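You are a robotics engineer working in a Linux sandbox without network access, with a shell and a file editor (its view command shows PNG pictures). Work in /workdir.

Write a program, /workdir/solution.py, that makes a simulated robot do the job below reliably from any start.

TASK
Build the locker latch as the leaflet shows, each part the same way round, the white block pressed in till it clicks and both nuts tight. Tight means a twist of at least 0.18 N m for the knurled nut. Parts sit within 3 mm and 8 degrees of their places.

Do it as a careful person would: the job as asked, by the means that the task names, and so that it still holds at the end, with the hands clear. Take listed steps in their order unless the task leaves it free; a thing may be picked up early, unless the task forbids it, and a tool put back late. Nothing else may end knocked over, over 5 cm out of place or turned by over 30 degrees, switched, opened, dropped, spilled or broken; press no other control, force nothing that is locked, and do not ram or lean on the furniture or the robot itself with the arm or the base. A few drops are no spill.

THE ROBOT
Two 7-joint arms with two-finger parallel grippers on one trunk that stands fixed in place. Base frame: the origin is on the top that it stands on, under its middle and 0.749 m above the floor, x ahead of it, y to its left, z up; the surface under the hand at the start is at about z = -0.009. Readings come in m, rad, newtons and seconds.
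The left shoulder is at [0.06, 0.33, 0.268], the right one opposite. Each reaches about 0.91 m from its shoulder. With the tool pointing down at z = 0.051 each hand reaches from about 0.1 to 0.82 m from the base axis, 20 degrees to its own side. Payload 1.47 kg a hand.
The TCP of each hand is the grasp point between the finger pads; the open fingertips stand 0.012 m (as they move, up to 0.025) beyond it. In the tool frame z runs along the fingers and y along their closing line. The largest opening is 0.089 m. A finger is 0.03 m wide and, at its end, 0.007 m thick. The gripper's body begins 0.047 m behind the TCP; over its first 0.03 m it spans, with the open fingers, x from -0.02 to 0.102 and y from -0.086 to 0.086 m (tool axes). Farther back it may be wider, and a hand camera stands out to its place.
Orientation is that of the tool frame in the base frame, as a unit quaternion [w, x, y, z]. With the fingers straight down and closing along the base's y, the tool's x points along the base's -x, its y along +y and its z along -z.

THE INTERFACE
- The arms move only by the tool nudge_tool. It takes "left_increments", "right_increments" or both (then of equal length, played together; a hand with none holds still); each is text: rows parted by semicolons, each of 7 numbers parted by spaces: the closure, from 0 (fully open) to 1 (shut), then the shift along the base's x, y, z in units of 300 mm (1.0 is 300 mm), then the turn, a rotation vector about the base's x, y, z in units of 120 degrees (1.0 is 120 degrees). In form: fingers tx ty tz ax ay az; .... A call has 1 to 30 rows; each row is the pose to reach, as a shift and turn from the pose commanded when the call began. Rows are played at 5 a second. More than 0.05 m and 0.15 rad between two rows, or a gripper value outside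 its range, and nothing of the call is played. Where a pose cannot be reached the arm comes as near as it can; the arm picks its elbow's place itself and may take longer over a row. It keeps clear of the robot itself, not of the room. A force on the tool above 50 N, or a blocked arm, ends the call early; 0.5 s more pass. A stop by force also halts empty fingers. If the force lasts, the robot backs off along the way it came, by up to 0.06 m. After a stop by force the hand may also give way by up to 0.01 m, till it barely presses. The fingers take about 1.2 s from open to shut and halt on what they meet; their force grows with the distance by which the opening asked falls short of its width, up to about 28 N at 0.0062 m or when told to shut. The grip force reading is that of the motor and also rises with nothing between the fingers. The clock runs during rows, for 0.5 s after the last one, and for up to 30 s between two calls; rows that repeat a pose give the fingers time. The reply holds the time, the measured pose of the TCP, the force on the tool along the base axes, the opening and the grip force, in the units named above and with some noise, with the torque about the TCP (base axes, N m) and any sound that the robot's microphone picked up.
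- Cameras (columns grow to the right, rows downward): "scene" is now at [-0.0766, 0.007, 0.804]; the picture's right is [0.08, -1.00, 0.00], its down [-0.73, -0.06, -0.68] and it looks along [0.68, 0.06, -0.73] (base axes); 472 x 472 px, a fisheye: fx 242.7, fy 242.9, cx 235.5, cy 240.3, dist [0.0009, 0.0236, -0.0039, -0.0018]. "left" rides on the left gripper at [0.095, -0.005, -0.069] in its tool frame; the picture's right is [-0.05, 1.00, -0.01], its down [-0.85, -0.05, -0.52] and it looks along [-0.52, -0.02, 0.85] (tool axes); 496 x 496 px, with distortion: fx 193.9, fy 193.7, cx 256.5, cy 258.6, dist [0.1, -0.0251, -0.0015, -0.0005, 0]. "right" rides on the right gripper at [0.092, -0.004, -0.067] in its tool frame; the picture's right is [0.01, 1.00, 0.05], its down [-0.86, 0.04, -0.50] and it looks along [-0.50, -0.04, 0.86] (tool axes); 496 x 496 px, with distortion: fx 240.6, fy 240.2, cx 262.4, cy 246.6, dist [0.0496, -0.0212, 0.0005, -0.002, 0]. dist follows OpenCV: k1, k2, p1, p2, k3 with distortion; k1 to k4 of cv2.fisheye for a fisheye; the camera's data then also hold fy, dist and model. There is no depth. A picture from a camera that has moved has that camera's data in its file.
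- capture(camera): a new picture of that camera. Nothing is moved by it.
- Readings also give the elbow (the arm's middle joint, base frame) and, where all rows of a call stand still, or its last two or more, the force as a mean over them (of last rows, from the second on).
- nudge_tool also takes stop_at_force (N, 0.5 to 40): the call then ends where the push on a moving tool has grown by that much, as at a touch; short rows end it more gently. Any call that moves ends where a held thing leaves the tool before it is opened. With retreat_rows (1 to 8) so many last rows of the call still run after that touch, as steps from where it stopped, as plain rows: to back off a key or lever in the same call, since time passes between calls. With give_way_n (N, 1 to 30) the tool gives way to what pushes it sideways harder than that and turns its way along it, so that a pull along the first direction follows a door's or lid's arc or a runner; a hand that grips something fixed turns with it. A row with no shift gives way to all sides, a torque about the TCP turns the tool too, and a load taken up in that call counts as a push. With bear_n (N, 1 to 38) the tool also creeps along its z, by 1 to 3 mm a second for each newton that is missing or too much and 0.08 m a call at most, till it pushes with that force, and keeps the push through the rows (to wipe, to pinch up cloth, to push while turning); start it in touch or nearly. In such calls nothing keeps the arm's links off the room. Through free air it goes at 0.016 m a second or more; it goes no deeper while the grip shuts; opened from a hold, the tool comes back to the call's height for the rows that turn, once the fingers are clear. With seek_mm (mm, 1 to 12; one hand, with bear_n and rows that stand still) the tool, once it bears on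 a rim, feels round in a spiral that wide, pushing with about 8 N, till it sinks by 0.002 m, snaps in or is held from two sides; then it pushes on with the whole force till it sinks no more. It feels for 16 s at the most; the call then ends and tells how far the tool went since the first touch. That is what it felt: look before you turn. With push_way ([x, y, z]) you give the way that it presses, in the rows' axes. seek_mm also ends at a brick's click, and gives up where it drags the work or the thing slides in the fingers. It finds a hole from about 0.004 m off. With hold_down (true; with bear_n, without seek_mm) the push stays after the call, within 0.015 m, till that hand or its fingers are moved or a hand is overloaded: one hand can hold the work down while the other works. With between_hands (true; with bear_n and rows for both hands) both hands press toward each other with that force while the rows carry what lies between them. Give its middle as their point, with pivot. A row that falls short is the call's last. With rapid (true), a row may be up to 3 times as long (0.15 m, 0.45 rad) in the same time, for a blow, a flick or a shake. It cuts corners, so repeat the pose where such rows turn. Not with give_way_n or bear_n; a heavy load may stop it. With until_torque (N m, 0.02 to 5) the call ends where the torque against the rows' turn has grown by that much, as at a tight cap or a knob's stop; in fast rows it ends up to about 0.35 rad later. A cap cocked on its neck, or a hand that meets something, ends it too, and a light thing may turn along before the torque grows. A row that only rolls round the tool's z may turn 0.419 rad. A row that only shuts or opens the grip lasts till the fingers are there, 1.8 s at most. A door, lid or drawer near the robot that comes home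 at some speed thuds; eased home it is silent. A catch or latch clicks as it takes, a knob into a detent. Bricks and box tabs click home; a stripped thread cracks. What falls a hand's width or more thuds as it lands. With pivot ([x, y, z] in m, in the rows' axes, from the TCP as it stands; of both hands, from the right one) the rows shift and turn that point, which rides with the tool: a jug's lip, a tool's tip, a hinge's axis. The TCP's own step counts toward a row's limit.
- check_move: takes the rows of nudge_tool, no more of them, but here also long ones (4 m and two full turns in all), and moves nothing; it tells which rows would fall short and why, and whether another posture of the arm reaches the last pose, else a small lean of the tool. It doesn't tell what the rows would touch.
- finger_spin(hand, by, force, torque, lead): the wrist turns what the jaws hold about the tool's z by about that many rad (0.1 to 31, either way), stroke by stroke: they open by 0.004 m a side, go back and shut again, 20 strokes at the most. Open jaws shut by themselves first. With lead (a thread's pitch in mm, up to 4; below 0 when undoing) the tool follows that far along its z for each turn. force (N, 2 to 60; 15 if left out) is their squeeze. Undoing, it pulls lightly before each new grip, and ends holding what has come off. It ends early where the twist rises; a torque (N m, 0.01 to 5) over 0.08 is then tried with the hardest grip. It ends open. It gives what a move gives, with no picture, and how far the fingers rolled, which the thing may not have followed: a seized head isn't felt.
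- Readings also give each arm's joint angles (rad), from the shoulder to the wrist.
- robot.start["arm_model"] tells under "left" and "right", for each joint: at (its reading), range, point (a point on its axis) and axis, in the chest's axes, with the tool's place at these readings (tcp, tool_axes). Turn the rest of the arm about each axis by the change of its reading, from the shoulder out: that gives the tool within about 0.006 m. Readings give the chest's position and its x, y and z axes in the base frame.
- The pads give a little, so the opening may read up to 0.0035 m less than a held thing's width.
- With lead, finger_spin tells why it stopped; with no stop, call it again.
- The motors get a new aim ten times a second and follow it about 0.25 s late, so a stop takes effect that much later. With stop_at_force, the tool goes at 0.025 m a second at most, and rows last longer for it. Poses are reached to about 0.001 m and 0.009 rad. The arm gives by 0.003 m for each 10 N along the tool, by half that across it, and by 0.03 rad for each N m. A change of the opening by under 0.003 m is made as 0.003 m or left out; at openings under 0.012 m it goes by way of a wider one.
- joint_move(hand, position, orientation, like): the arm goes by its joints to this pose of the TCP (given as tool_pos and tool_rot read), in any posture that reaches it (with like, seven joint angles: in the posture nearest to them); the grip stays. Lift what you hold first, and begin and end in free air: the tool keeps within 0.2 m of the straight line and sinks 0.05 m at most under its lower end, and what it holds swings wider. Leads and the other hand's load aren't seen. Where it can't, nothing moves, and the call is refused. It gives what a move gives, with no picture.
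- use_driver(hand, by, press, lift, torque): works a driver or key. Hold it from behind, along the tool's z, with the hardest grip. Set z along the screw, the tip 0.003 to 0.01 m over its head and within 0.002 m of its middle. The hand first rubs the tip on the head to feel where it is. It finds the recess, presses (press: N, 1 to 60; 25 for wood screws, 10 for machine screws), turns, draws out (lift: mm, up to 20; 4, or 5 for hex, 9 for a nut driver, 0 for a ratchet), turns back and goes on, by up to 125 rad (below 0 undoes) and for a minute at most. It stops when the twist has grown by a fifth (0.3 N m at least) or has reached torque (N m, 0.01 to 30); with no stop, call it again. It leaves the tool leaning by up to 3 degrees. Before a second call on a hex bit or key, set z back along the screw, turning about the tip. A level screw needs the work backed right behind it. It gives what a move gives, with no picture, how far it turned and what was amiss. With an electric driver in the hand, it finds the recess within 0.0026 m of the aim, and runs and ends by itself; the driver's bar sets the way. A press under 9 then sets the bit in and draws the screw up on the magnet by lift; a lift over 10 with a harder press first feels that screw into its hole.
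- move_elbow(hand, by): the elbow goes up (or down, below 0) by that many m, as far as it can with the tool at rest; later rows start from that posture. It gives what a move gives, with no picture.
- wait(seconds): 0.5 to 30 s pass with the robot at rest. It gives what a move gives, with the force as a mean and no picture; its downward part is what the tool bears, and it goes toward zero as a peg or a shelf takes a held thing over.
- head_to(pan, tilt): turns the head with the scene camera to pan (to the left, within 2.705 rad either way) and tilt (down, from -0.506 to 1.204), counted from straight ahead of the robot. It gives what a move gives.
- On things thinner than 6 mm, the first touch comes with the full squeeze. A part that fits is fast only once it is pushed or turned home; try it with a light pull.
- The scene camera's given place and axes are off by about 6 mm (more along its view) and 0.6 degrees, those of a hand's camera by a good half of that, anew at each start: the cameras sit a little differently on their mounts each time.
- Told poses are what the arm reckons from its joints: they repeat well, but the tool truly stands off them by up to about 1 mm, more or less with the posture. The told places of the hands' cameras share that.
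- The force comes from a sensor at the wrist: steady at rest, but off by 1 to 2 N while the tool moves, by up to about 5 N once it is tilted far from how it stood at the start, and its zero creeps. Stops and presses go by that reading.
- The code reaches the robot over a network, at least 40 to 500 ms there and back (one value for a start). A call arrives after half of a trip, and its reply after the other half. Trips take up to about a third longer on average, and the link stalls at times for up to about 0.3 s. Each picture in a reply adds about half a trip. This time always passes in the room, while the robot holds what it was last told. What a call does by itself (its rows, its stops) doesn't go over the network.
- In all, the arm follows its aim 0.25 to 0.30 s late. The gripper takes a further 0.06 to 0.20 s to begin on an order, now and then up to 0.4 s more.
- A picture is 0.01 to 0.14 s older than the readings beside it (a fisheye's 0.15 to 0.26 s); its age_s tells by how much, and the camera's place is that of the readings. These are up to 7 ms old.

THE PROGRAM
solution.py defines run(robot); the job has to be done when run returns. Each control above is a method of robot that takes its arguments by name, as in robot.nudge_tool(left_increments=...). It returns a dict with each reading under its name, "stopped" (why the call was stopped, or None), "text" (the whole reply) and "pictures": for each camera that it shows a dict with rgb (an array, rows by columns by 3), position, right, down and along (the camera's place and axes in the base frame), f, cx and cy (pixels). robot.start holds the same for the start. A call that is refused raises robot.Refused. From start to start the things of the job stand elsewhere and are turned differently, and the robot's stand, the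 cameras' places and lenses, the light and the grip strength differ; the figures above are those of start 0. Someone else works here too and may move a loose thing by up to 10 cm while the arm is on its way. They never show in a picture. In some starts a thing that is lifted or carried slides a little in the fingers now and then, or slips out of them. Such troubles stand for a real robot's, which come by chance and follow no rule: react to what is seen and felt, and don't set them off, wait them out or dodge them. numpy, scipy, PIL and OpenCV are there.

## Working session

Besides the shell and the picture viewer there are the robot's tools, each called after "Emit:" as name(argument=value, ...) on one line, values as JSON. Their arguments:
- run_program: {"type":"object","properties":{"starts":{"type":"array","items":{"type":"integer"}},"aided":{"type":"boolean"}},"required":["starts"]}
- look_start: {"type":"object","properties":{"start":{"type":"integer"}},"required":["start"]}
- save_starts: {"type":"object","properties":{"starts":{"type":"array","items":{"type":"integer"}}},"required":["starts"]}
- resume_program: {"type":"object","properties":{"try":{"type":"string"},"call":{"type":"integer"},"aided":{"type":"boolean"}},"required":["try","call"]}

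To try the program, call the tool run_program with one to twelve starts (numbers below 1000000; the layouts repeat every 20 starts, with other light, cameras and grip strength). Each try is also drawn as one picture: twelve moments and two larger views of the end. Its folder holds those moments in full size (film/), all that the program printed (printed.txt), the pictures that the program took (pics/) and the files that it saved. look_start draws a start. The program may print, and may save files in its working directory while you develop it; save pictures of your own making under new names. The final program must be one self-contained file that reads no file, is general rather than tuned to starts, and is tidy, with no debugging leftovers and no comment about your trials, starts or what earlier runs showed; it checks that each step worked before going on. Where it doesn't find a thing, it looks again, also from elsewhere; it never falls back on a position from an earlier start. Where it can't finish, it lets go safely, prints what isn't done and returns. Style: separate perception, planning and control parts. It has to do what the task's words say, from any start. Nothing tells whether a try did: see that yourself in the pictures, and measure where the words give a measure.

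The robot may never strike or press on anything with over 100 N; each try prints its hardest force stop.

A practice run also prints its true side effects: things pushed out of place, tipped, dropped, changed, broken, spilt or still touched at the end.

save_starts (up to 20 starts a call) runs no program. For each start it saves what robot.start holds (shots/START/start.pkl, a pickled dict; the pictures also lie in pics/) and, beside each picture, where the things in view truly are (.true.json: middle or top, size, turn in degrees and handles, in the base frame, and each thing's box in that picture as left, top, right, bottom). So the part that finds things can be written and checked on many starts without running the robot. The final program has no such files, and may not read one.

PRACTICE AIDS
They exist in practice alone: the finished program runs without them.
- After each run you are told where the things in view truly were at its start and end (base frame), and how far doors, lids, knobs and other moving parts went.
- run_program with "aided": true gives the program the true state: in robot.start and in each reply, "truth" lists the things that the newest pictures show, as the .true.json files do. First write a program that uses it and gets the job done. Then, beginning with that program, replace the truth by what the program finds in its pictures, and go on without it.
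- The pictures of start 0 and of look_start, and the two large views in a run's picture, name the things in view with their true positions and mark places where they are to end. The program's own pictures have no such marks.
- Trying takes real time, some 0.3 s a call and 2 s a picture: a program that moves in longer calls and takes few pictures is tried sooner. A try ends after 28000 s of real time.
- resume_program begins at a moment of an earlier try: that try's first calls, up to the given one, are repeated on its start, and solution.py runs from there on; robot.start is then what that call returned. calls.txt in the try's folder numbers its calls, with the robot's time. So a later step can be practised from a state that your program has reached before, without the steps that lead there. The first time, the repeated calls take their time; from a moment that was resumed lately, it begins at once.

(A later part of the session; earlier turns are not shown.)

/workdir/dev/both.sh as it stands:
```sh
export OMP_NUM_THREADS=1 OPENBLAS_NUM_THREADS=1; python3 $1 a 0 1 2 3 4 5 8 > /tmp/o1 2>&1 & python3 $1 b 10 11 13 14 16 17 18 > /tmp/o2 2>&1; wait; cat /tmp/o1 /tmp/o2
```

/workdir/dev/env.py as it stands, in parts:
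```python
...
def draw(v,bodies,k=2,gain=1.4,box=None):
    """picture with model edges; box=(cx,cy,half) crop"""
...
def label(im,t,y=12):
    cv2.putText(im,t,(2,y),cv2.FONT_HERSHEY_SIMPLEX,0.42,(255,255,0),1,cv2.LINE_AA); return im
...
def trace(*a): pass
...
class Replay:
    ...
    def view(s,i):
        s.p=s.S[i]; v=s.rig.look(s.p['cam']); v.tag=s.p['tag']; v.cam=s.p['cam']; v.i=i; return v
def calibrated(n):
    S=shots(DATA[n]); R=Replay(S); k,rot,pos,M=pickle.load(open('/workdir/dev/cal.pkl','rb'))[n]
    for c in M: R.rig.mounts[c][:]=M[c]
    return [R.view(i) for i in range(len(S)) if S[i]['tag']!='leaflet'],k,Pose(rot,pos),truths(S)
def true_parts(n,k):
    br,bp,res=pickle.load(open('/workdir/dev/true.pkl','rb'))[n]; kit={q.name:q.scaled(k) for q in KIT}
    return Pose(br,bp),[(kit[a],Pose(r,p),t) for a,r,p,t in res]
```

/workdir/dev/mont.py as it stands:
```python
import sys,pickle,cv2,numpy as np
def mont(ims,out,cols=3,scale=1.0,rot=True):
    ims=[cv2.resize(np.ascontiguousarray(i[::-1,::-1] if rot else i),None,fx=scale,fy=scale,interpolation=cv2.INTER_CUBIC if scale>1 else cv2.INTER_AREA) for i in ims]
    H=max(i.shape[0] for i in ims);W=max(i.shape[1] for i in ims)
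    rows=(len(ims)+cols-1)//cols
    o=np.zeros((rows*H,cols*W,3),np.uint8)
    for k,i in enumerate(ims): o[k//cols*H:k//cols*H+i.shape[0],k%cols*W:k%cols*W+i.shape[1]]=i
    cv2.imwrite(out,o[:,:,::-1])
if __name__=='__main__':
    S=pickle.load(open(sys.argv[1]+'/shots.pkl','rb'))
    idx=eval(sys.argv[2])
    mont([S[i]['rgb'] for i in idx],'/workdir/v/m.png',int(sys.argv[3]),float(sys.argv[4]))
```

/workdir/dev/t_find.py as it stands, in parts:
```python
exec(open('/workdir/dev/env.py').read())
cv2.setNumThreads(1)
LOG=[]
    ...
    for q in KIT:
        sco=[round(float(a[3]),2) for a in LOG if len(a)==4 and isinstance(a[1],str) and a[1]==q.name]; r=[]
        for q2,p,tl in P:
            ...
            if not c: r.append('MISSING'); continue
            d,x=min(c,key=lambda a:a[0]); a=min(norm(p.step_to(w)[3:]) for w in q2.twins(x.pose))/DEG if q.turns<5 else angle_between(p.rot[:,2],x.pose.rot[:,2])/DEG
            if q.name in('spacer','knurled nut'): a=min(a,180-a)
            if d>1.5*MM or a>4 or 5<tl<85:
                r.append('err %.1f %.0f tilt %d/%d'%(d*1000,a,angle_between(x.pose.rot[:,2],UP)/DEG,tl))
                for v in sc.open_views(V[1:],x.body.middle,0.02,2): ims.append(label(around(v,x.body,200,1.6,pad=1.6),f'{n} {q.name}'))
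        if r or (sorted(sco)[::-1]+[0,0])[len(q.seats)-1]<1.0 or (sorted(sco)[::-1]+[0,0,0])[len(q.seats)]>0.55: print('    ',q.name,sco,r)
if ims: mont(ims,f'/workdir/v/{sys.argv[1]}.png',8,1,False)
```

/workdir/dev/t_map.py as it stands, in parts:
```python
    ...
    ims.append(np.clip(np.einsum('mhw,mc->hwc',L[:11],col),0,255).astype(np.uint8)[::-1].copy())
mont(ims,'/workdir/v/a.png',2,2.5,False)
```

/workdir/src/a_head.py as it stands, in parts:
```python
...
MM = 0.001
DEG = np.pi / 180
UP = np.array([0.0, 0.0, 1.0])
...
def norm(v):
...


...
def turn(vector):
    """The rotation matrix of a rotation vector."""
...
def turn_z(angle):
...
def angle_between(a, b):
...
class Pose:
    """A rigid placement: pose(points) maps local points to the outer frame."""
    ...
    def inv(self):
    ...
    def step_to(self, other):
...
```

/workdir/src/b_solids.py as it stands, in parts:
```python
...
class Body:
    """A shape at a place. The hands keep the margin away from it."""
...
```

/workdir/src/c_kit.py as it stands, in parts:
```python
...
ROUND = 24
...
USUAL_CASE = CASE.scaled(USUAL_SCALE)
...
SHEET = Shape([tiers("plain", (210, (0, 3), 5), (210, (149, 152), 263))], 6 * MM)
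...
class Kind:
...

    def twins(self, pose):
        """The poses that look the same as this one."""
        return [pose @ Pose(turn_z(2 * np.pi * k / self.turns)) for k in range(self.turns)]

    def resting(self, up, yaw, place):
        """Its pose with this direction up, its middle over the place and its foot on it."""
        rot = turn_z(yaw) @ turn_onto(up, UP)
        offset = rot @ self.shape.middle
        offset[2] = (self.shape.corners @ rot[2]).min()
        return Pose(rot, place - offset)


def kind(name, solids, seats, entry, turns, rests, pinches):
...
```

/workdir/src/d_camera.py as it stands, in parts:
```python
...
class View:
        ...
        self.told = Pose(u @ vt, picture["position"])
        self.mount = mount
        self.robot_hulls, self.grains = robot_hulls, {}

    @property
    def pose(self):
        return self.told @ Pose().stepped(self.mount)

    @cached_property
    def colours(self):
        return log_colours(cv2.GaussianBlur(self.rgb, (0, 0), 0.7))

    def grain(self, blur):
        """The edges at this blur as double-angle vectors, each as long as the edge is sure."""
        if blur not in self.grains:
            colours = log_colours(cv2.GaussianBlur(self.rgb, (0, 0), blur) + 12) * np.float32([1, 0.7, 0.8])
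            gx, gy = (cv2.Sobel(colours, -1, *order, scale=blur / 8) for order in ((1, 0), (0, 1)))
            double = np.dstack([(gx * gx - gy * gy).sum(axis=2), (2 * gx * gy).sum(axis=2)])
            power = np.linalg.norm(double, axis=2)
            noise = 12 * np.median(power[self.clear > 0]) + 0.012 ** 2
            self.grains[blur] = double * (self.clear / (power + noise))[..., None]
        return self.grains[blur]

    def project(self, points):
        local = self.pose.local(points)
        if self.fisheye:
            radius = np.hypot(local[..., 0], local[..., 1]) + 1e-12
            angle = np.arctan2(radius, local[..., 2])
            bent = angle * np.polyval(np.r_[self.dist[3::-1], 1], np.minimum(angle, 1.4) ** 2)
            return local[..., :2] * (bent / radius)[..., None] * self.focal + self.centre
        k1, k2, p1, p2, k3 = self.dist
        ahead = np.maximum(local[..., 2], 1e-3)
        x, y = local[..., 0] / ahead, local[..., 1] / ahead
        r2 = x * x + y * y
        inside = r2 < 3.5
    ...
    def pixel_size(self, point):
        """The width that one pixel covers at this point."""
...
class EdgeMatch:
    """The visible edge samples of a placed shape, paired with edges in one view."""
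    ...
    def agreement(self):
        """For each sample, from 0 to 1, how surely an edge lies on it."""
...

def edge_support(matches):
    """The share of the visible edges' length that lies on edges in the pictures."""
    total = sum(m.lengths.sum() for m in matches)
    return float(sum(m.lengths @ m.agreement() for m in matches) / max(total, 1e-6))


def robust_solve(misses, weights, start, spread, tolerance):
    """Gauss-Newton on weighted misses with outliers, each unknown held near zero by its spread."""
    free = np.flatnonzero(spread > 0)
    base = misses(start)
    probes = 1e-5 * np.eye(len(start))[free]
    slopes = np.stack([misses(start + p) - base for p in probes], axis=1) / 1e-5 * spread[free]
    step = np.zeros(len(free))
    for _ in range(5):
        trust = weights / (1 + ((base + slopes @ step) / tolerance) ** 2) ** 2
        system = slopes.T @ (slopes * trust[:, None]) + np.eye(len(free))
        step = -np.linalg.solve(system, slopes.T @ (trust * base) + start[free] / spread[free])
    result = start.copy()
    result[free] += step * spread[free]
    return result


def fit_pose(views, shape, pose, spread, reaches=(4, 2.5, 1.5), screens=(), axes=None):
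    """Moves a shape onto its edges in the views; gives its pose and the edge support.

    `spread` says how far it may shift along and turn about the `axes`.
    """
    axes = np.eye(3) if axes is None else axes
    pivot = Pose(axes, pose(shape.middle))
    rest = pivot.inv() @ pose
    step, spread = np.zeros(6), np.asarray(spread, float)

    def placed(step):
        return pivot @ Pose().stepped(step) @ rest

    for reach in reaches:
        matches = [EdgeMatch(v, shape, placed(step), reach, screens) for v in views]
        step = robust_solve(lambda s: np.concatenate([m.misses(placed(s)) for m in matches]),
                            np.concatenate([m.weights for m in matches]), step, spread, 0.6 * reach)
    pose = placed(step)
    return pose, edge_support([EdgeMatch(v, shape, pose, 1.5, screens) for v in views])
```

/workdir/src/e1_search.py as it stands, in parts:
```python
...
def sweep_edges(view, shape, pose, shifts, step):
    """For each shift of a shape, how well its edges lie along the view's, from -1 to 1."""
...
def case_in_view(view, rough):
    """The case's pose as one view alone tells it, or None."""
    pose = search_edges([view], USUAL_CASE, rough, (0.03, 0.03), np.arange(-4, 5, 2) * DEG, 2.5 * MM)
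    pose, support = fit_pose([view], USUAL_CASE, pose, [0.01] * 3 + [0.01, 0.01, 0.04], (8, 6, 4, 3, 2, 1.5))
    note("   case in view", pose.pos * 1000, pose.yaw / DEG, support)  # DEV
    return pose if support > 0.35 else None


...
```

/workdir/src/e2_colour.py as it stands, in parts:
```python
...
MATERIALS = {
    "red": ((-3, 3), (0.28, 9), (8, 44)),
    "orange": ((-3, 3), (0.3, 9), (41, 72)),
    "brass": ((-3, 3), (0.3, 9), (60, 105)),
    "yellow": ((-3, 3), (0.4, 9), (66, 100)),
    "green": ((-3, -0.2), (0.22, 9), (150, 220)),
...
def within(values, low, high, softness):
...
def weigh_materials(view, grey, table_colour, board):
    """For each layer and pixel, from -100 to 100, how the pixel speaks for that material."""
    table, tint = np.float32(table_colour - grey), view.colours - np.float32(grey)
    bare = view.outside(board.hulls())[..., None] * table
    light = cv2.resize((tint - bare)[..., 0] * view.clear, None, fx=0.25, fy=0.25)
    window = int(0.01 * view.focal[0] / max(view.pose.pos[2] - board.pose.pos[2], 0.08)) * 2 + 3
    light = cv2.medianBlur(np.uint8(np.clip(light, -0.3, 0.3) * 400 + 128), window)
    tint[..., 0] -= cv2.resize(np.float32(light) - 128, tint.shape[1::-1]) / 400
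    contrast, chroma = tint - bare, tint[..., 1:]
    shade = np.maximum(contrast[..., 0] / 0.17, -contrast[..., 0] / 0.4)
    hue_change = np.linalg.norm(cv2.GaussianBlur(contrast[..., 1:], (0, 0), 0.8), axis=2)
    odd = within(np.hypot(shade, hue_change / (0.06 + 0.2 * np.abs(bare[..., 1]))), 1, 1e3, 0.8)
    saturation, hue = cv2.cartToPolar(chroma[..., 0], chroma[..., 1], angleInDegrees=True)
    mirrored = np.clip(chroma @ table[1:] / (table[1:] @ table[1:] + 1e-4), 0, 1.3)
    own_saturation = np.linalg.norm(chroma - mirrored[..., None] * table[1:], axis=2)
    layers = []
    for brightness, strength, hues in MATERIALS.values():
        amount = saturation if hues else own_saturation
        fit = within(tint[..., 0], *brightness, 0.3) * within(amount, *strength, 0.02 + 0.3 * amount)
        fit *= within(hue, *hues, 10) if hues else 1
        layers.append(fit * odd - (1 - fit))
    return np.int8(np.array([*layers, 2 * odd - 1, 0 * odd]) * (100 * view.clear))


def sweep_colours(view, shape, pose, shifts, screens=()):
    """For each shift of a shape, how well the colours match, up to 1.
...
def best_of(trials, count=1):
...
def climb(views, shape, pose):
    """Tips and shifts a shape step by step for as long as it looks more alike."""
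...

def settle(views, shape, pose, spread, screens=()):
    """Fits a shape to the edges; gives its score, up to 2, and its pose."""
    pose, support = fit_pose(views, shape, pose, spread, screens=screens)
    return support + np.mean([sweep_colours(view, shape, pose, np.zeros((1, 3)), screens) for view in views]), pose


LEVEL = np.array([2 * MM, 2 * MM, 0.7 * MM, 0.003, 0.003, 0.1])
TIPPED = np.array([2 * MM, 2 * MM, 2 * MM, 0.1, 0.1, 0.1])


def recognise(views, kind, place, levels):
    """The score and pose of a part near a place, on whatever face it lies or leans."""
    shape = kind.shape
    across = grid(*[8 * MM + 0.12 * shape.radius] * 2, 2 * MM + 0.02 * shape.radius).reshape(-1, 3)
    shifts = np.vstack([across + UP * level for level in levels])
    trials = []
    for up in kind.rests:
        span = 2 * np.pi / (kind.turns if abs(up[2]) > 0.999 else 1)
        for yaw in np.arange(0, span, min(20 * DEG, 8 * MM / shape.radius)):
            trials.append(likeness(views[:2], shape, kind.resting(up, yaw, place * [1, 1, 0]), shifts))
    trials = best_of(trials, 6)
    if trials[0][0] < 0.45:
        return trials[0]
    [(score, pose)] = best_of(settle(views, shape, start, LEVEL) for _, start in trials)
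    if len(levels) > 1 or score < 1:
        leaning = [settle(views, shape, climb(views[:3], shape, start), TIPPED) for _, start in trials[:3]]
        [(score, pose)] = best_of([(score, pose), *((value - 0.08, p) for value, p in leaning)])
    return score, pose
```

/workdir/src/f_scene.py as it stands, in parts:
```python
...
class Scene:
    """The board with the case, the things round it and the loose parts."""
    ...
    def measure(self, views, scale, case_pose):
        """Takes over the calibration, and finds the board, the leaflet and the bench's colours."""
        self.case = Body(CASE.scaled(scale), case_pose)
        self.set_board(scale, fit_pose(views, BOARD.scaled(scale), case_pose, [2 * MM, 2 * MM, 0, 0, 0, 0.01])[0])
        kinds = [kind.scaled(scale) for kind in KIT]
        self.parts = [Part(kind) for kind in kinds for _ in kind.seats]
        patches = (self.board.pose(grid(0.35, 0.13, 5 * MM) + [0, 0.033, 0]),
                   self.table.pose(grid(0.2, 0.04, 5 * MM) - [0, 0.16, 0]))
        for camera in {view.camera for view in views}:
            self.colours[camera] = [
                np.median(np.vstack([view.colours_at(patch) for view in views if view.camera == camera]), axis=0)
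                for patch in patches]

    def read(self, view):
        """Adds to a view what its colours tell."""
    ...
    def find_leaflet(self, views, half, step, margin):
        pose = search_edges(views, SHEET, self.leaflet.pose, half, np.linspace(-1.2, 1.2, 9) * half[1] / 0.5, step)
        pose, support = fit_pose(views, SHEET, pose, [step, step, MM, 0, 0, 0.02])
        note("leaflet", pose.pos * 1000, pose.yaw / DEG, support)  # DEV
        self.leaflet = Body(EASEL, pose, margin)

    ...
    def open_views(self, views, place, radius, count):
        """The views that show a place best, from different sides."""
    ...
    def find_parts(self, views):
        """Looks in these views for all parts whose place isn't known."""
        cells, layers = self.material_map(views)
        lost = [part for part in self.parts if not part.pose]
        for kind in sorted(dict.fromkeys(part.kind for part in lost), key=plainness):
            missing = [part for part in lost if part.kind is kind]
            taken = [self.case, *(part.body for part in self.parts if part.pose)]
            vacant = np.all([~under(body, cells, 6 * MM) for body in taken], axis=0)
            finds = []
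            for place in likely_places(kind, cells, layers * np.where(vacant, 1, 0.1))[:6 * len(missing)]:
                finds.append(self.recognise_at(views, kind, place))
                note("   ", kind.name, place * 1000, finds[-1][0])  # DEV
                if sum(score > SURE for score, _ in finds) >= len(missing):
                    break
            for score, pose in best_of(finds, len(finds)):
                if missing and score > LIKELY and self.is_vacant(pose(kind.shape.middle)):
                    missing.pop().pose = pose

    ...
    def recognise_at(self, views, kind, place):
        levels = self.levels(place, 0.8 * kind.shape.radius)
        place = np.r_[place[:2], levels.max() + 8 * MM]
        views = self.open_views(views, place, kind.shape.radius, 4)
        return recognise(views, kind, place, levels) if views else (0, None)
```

View /workdir/v/c.png

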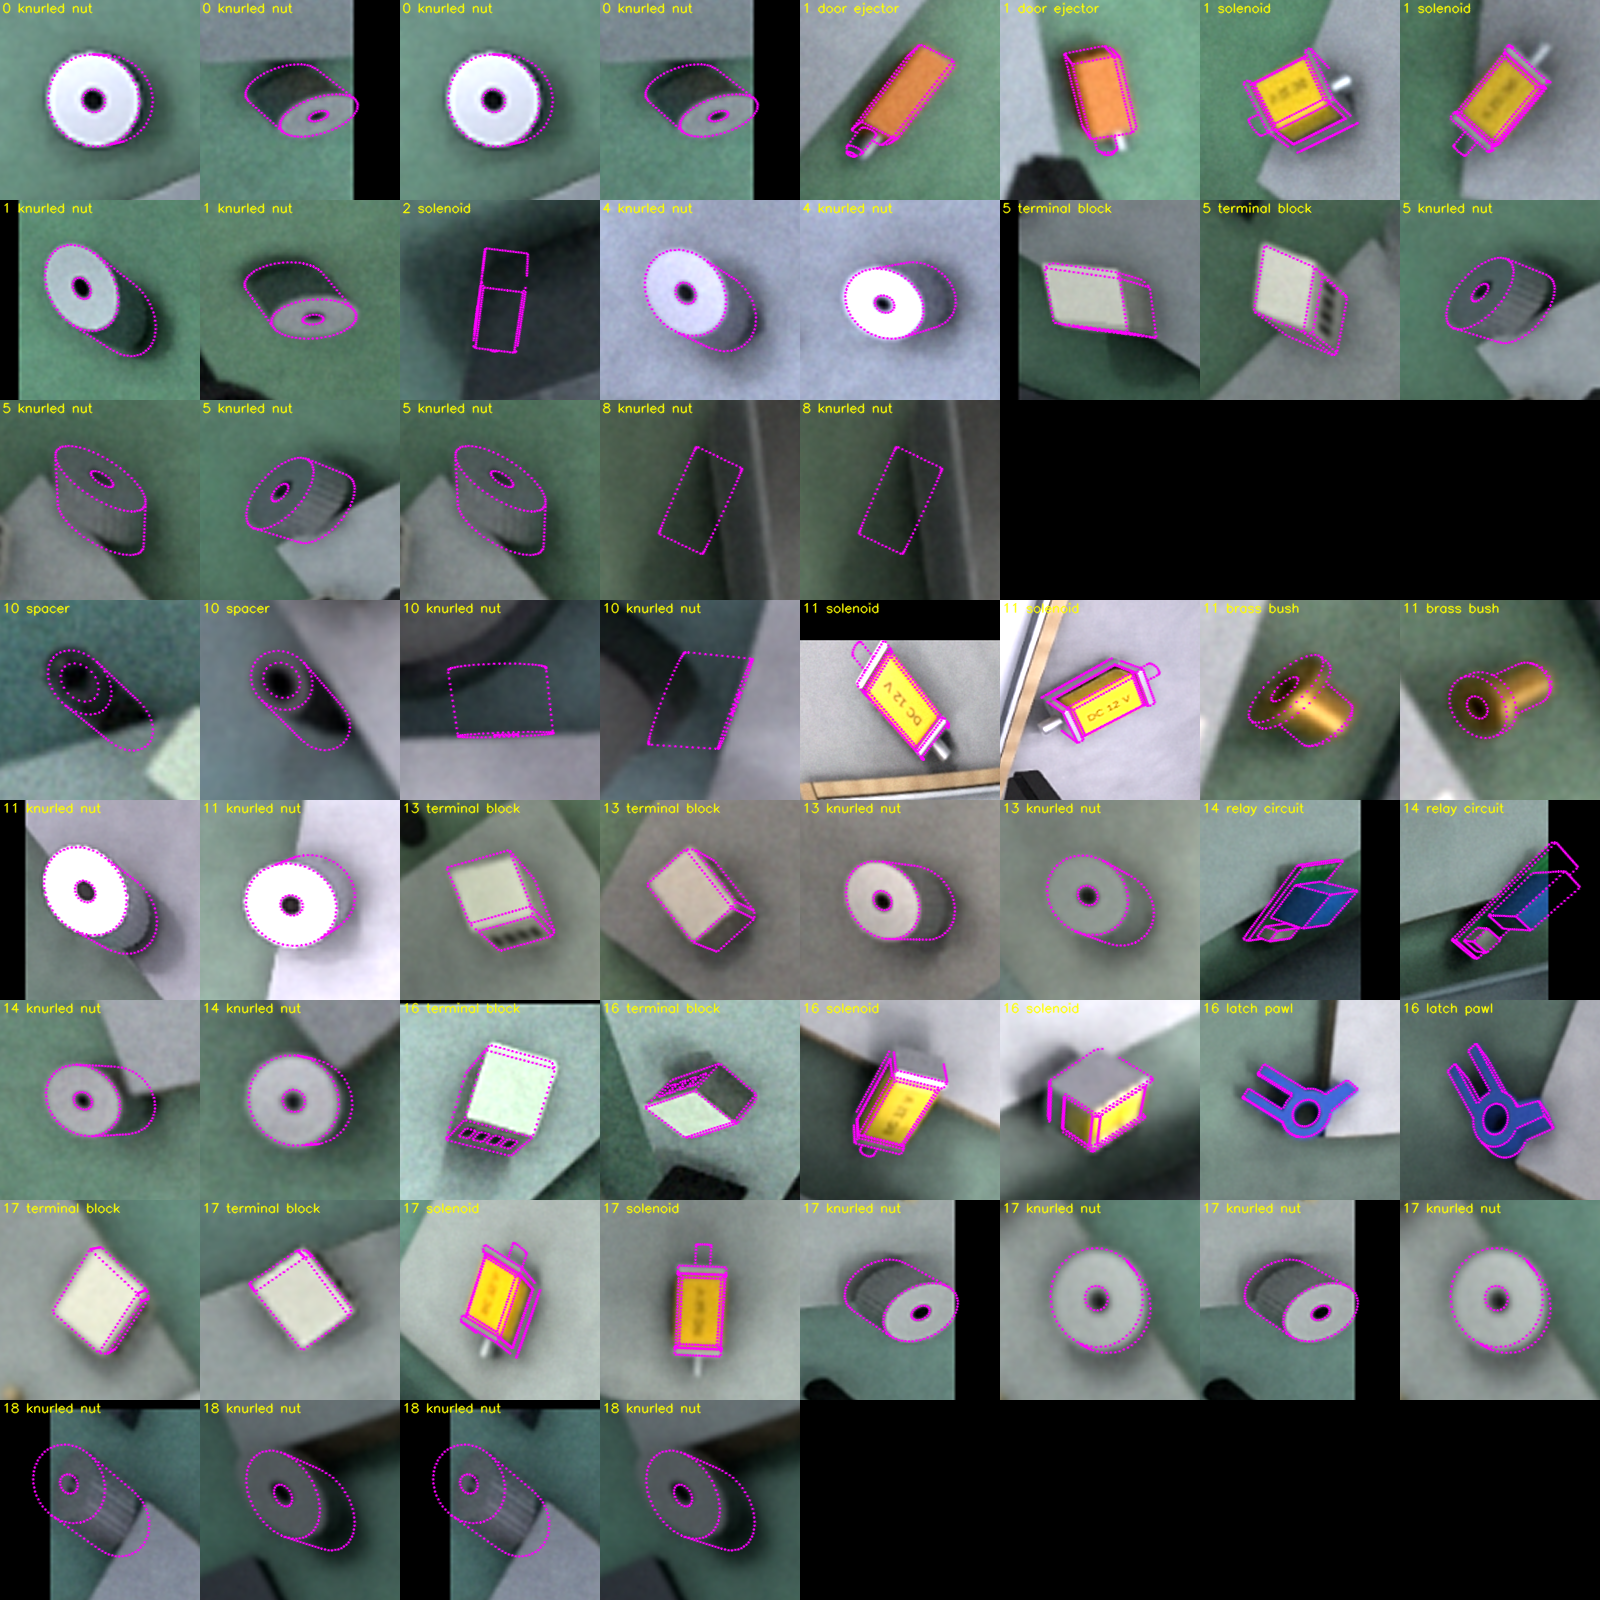

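```bash
cd /workdir && python3 - <<'E'
p='src/d_camera.py'; s=open(p).read()
i=s.index("def edge_support"); j=s.index("def robust_solve")
s=s[:i]+'''def edge_support(views, shape, pose, screens=()):
    """The share of a shape's visible edges that lies on edges in the views, and their length in pixels."""
    matches = [EdgeMatch(view, shape, pose, 1.5, screens) for view in views]
    total = sum(m.lengths.sum() for m in matches)
    return float(sum(m.lengths @ m.agreement() for m in matches) / max(total, 1e-6)), total


'''+s[j:]
s=s.replace('''    pose = placed(step)
    return pose, edge_support([EdgeMatch(v, shape, pose, 1.5, screens) for v in views])
''','''    return placed(step)
''').replace("Moves a shape onto its edges in the views; gives its pose and the edge support.","The pose that puts a shape onto its edges in the views.")
open(p,'w').write(s)
p='src/e1_search.py'; s=open(p).read()
s=s.replace("    pose, support = fit_pose([view], USUAL_CASE, pose, [0.01] * 3 + [0.01, 0.01, 0.04], (8, 6, 4, 3, 2, 1.5))\n","    pose = fit_pose([view], USUAL_CASE, pose, [0.01] * 3 + [0.01, 0.01, 0.04], (8, 6, 4, 3, 2, 1.5))\n    support = edge_support([view], USUAL_CASE, pose)[0]\n")
open(p,'w').write(s)
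p='src/f_scene.py'; s=open(p).read()
s=s.replace("0, 0, 0, 0.01])[0])","0, 0, 0, 0.01]))").replace("pose, support = fit_pose(views, SHEET","pose = fit_pose(views, SHEET").replace("pose.yaw / DEG, support)","pose.yaw / DEG, edge_support(views, SHEET, pose)[0])")
s=s.replace("[:6 * len(missing)]","[:6 if kind.turns < ROUND else 24]")
open(p,'w').write(s)
p='src/e2_colour.py'; s=open(p).read()
s=s.replace('''    shade = np.maximum(contrast[..., 0] / 0.17, -contrast[..., 0] / 0.4)
    hue_change = np.linalg.norm(cv2.GaussianBlur(contrast[..., 1:], (0, 0), 0.8), axis=2)
    odd = within(np.hypot(shade, hue_change / (0.06 + 0.2 * np.abs(bare[..., 1]))), 1, 1e3, 0.8)
''','''    hue_change = np.linalg.norm(cv2.GaussianBlur(contrast[..., 1:], (0, 0), 0.8), axis=2)
    unlike = np.hypot(np.maximum(contrast[..., 0], 0) / 0.17, hue_change / (0.06 + 0.2 * np.abs(bare[..., 1])))
    darkness = np.maximum(-contrast[..., 0], 0) / 0.4
    detail = cv2.GaussianBlur(tint[..., 0], (0, 0), 0.8) - cv2.GaussianBlur(tint[..., 0], (0, 0), 2.5)
    glints = cv2.GaussianBlur(np.abs(detail), (0, 0), 1.2) / (0.022 + 2 * np.median(np.abs(detail)))
''')
s=s.replace('''    for brightness, strength, hues in MATERIALS.values():
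''','''    for name, (brightness, strength, hues) in MATERIALS.items():
        odd = within(np.hypot(unlike, glints if name == "steel" else darkness), 1, 1e3, 0.8)
''')
i=s.index("def settle"); j=s.index("LEVEL =")
s=s[:i]+'''def settle(views, shape, pose, spread, screens=()):
    """Fits a shape to the edges; gives its score, up to about 2, and its pose.

    A pose gains by each edge that it explains and loses by each that it lacks.
    """
    pose = fit_pose(views, shape, pose, spread, screens=screens)
    share, length = edge_support(views, shape, pose, screens)
    usual = sum(10 * shape.radius / view.pixel_size(pose(shape.middle)) for view in views)
    colours = np.mean([sweep_colours(view, shape, pose, np.zeros((1, 3)), screens) for view in views])
    return colours + 0.3 + (share - 0.3) * length / usual, pose


def look_alikes(shape, pose):
    """The poses that leave the bulk of a shape where it is, but turned over or end for end."""
    bulk = np.vstack([solid.corners for solid in shape.solids if len(solid.corners) < 20] or [shape.corners])
    size, pivot = np.ptp(bulk, axis=0), Pose(pos=(bulk.min(axis=0) + bulk.max(axis=0)) / 2)
    return [pose @ pivot @ Pose(rot) @ pivot.inv() for rot in Rotation.create_group("O").as_matrix()
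            if np.abs(np.abs(rot) @ size - size).max() < 3.5 * MM and np.trace(rot) < 2.9]


'''+s[j:]
i=s.index("    [(score, pose)] = best_of(settle(views, shape, start, LEVEL)")
s=s[:i]+'''    finds = [settle(views, shape, start, LEVEL, screens) for _, start in trials]
    [(score, pose)], spread = best_of(finds), LEVEL
    if len(levels) > 1 or score < 1:
        leaning = [settle(views, shape, climb(views[:3], shape, start), TIPPED, screens) for _, start in trials[:3]]
        if best_of(leaning)[0][0] > score + 0.08:
            finds, pose, spread = leaning, best_of(leaning)[0][1], TIPPED
    finds += [settle(views, shape, other, spread, screens)
              for other in look_alikes(shape, pose) if kind.turn_between(pose, other) > 1]
    [(score, pose)] = best_of(finds)
    rival = max([0, *(value for value, other in finds if kind.turn_between(pose, other) > 1)])
    return score, pose, score - rival
'''
s=s.replace("        return trials[0]\n","        return *trials[0], 0\n").replace("best_of(trials, 6)","best_of(trials, 4)")
s=s.replace('''def recognise(views, kind, place, levels):
    """The score and pose of a part near a place, on whatever face it lies or leans."""''','''def recognise(views, kind, place, levels, screens=()):
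    """Finds a part near a place, on whatever face it lies or leans.

    Gives its score, its pose, and by how much this beats any other way round.
    """''')
open(p,'w').write(s)
p='src/f_scene.py'; s=open(p).read()
s=s.replace("for score, _ in finds)","for score, _, _ in finds)").replace("for score, pose in best_of(finds, len(finds))","for score, pose, _ in best_of(finds, len(finds))").replace("else (0, None)","else (0, None, 0)").replace("finds[-1][0])  # DEV","finds[-1][0], finds[-1][2])  # DEV")
open(p,'w').write(s)
p='src/c_kit.py'; s=open(p).read()
i=s.index("    def twins"); j=s.index("    def resting")
s=s[:i]+'''    @cached_property
    def symmetries(self):
        """The rotations that leave it the same; a plain tube may also be turned over."""
        tube = self.turns == ROUND and len(self.shape.solids) == 2
        pivot = Pose(pos=self.shape.middle * UP)
        return [pivot @ Pose(turn_z(2 * np.pi * k / self.turns) @ turn([over * np.pi, 0, 0])) @ pivot.inv()
                for over in range(1 + tube) for k in range(self.turns)]

    def twins(self, pose):
        """The poses that look the same as this one."""
        return [pose @ symmetry for symmetry in self.symmetries]

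    def nearest_twin(self, pose, like):
        return max(self.twins(pose), key=lambda twin: (twin.rot * like.rot).sum())

    def turn_between(self, pose, other):
        return norm(self.nearest_twin(pose, other).step_to(other)[3:])

'''+s[j:]
open(p,'w').write(s)
p='dev/t_find.py'; s=open(p).read()
s=s.replace("len(a)==4","len(a)==5").replace("a=min(norm(p.step_to(w)[3:]) for w in q2.twins(x.pose))/DEG if q.turns<5 else angle_between(p.rot[:,2],x.pose.rot[:,2])/DEG","a=q2.turn_between(p,x.pose)/DEG if q.turns<5 else angle_between(p.rot[:,2],x.pose.rot[:,2])/DEG")
s=s.replace("if r or (","lead=[round(float(a[4]),2) for a in LOG if len(a)==5 and isinstance(a[1],str) and a[1]==q.name and a[3]>.55]\n        if r or min(lead+[1])<0.05 or (").replace("q.name,sco,r)","q.name,[(i,x) for i,x in enumerate(sco) if x>.4],lead,r)").replace("d>1.5*MM","d>2.5*MM")
open(p,'w').write(s)
E
cat >> dev/both.sh <<'E'
python3 -c "
import cv2,numpy as np
cv2.imwrite('v/c.png',np.vstack([cv2.imread('v/a.png'),cv2.imread('v/b.png')]))"
E
bash dev/both.sh dev/t_find.py
```

```text
0 basket err [ 2.5  -1.02] -0.4 -1.3 times 2.0 18.1
     solenoid [(0, 1.22)] [0.02] []
     knurled nut [(0, 0.55), (1, 1.01)] [0.46] ['err 132.1 0 tilt 0/0']
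1 basket err [-3.11 -2.6 ] 1.4 1.7 times 1.8 30.5
     door ejector [(0, 1.19)] [0.03] ['err 0.7 180 tilt 90/90']
     solenoid [(0, 0.74), (1, 0.96), (2, 1.2)] [0.02, 0.01, 0.0] []
     knurled nut [(3, 0.61), (6, 0.75)] [0.21, 0.25] []
2 basket err [-7.93 -6.24] 0.4 6.1 times 2.0 36.6
     spacer [(0, 1.39), (8, 0.54), (9, 1.03), (10, 0.59), (11, 1.02), (13, 0.41), (17, 0.58), (18, 0.61), (19, 0.49), (20, 0.46), (21, 0.56)] [1.39, 0.26, 0.01, 0.29, 0.58, 0.61, 0.56] []
     knurled nut [(0, 0.41), (4, 0.77), (10, 0.54), (13, 0.41), (17, 0.65)] [0.24, 0.65] ['err 71.5 0 tilt 0/0']
3 basket err [0.33 1.78] -0.4 -2.8 times 1.8 23.1
     door ejector [(0, 1.41)] [0.0] []
     solenoid [(0, 1.17)] [0.01] ['err 8.4 179 tilt 0/0']
     spacer [(0, 1.43), (1, 0.95), (2, 0.54), (3, 0.52), (18, 0.44)] [0.3, 0.37] []
     knurled nut [(9, 0.74)] [0.27] ['err 95.1 0 tilt 0/0']
4 basket err [8.39 1.32] 0.0 -6.4 times 2.1 29.6
     relay circuit [(0, 0.97)] [0.44] []
     door ejector [(0, 1.33)] [0.04] []
     solenoid [(0, 1.16)] [0.04] []
     knurled nut [(0, 0.66), (3, 0.85), (5, 0.43), (6, 0.41), (14, 0.42), (20, 0.44)] [0.66, 0.4] ['err 148.0 0 tilt 0/0']
5 basket err [-1.18  4.87] -0.3 -1.3 times 1.8 33.8
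     door sensor [(0, 1.11), (3, 0.76), (4, 0.81)] [0.26, 0.12, 0.12] []
     terminal block [(0, 1.42)] [0.16] ['err 0.1 180 tilt 89/90']
     door ejector [(0, 1.34)] [0.02] []
     solenoid [(0, 1.28)] [0.04] []
     brass bush [(0, 1.13), (1, 1.13), (10, 0.67)] [0.35, 0.34, 0.02] []
     spacer [(0, 1.21), (1, 0.69), (2, 1.29)] [0.21, 0.69, 0.47] []
     knurled nut [(2, 0.86), (5, 0.81)] [0.19, 0.23] ['err 12.9 43 tilt 45/48']
8 basket err [-0.64  1.1 ] -0.2 0.2 times 1.9 20.5
     door sensor [(0, 1.36)] [0.03] []
     door ejector [(0, 1.43)] [0.04] ['err 1.3 180 tilt 179/0']
     knurled nut [(0, 0.41), (3, 0.48), (4, 0.98), (6, 0.73)] [0.54, 0.73] ['err 91.4 0 tilt 0/0']
10 basket err [11.88  2.8 ] 0.5 -10.3 times 1.1 44.9
     terminal block [(0, 0.55), (2, 1.46)] [0.01] []
     door ejector [(1, 1.36)] [0.02] []
     solenoid [(0, 0.85), (1, 0.88), (2, 1.11), (3, 0.76), (4, 0.72), (5, 0.59)] [0.04, 0.02, 0.05, 0.03, 0.04, 0.02] []
     spacer [(0, 1.13), (1, 1.31), (2, 0.72), (3, 0.78), (5, 0.72), (7, 0.77), (8, 0.79)] [0.37, 0.68, 0.72, 0.78, 0.03, 0.77, 0.01] ['err 1.7 14 tilt 13/0']
     knurled nut [(0, 0.86), (1, 0.68), (3, 0.43)] [0.31, 0.44] []
11 basket err [-5.6   0.51] -0.2 3.6 times 2.1 33.7
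     door sensor [(1, 0.97), (2, 0.57), (3, 0.47), (4, 0.49)] [0.08, 0.01] []
     brass bush [(0, 1.32), (1, 1.14), (5, 0.81), (6, 0.86)] [0.32, 0.49, 0.01, 0.08] ['err 5.6 139 tilt 101/99']
     knurled nut [(0, 0.51), (2, 0.89)] [0.43] ['err 149.3 0 tilt 0/0']
13 basket err [7.72 7.11] 0.0 -7.3 times 1.9 38.1
     door sensor [(0, 0.9), (1, 0.56), (2, 0.96)] [0.06, 0.03, 0.03] ['err 519.1 90 tilt 89/0']
     terminal block [(0, 1.31)] [0.21] ['err 1.1 173 tilt 90/90']
     spacer [(0, 1.33), (1, 0.78), (2, 0.5), (3, 0.42), (8, 0.44), (10, 1.03), (13, 0.69), (15, 0.41)] [0.58, 0.16, 1.03, 0.69] ['err 251.8 0 tilt 0/0']
     knurled nut [(0, 0.88), (1, 0.87), (3, 0.77)] [0.88, 0.36, 0.45] ['err 275.6 55 tilt 55/0', 'err 279.6 55 tilt 55/0']
14 basket err [1.75 0.09] -0.3 -1.0 times 2.0 24.5
     relay circuit [(0, 1.17)] [0.44] ['err 4.6 16 tilt 21/22']
     door ejector [(0, 1.14)] [0.04] []
     solenoid [(0, 1.29)] [0.04] []
     knurled nut [(2, 0.85), (5, 0.41), (6, 0.44), (10, 0.54)] [0.35] ['err 185.9 0 tilt 0/0']
Traceback (most recent call last):
  File "/workdir/dev/t_find.py", line 11, in <module>
    print(n,'basket err',(B.rot.T@(sc.basket.pose.pos-b['centre'])*1000)[:2],round(sc.basket.pose.yaw/DEG-b['yaw'],1),round((sc.basket.shape.size[0]-b['size'][0])*500,1),'times %.1f %.1f'%(t1-t,time.time()-t1))
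                                   ^^^^^^^^^^^^^^
AttributeError: 'NoneType' object has no attribute 'pose'
```

```bash
cd /workdir && cat > dev/t_ev.py <<'E'
exec(open('/workdir/dev/env.py').read())
def note(*a): pass
ims=[]
for n,names in ((0,('nut','solenoid')),(3,('nut','ejector','solenoid')),(8,('ejector','nut')),(11,('nut',)),(4,('nut',))):
    V,k,C,T=calibrated(n); B,P=true_parts(n,k)
    sc=Scene(C); sc.find_leaflet(V[:1],(.2,.06),6*MM,.03); sc.measure(V,k,C)
    for q,p,tl in P:
        if q.name.split()[-1] not in names: continue
        b=Body(q.shape,p)
        for v in sc.open_views(V[1:],b.middle,q.shape.radius,2):
            sc.read(v); z=np.zeros((1,3)); c=v.project(b.middle); bx=(*c,1.6*q.shape.radius/v.pixel_size(b.middle))
            ims.append(label(label(draw(v,[],160,1.5,bx),'%d c%.2f e%.2f'%(n,sweep_colours(v,q.shape,p,z)[0],sweep_edges(v,q.shape,p,z,.002)[0])),'s%.2f'%edge_support([v],q.shape,p)[0],26))
            m=v.materials[8]*2.55; rgb=v.rgb; v.rgb=np.dstack([np.maximum(-m,0),np.maximum(m,0),np.maximum(v.materials[10]*2.55,0)]); ims.append(draw(v,[b],160,1,bx)); v.rgb=rgb
mont(ims,'/workdir/v/a.png',12,1,False)
E
python3 dev/t_ev.py
```

```text
(no output)
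```

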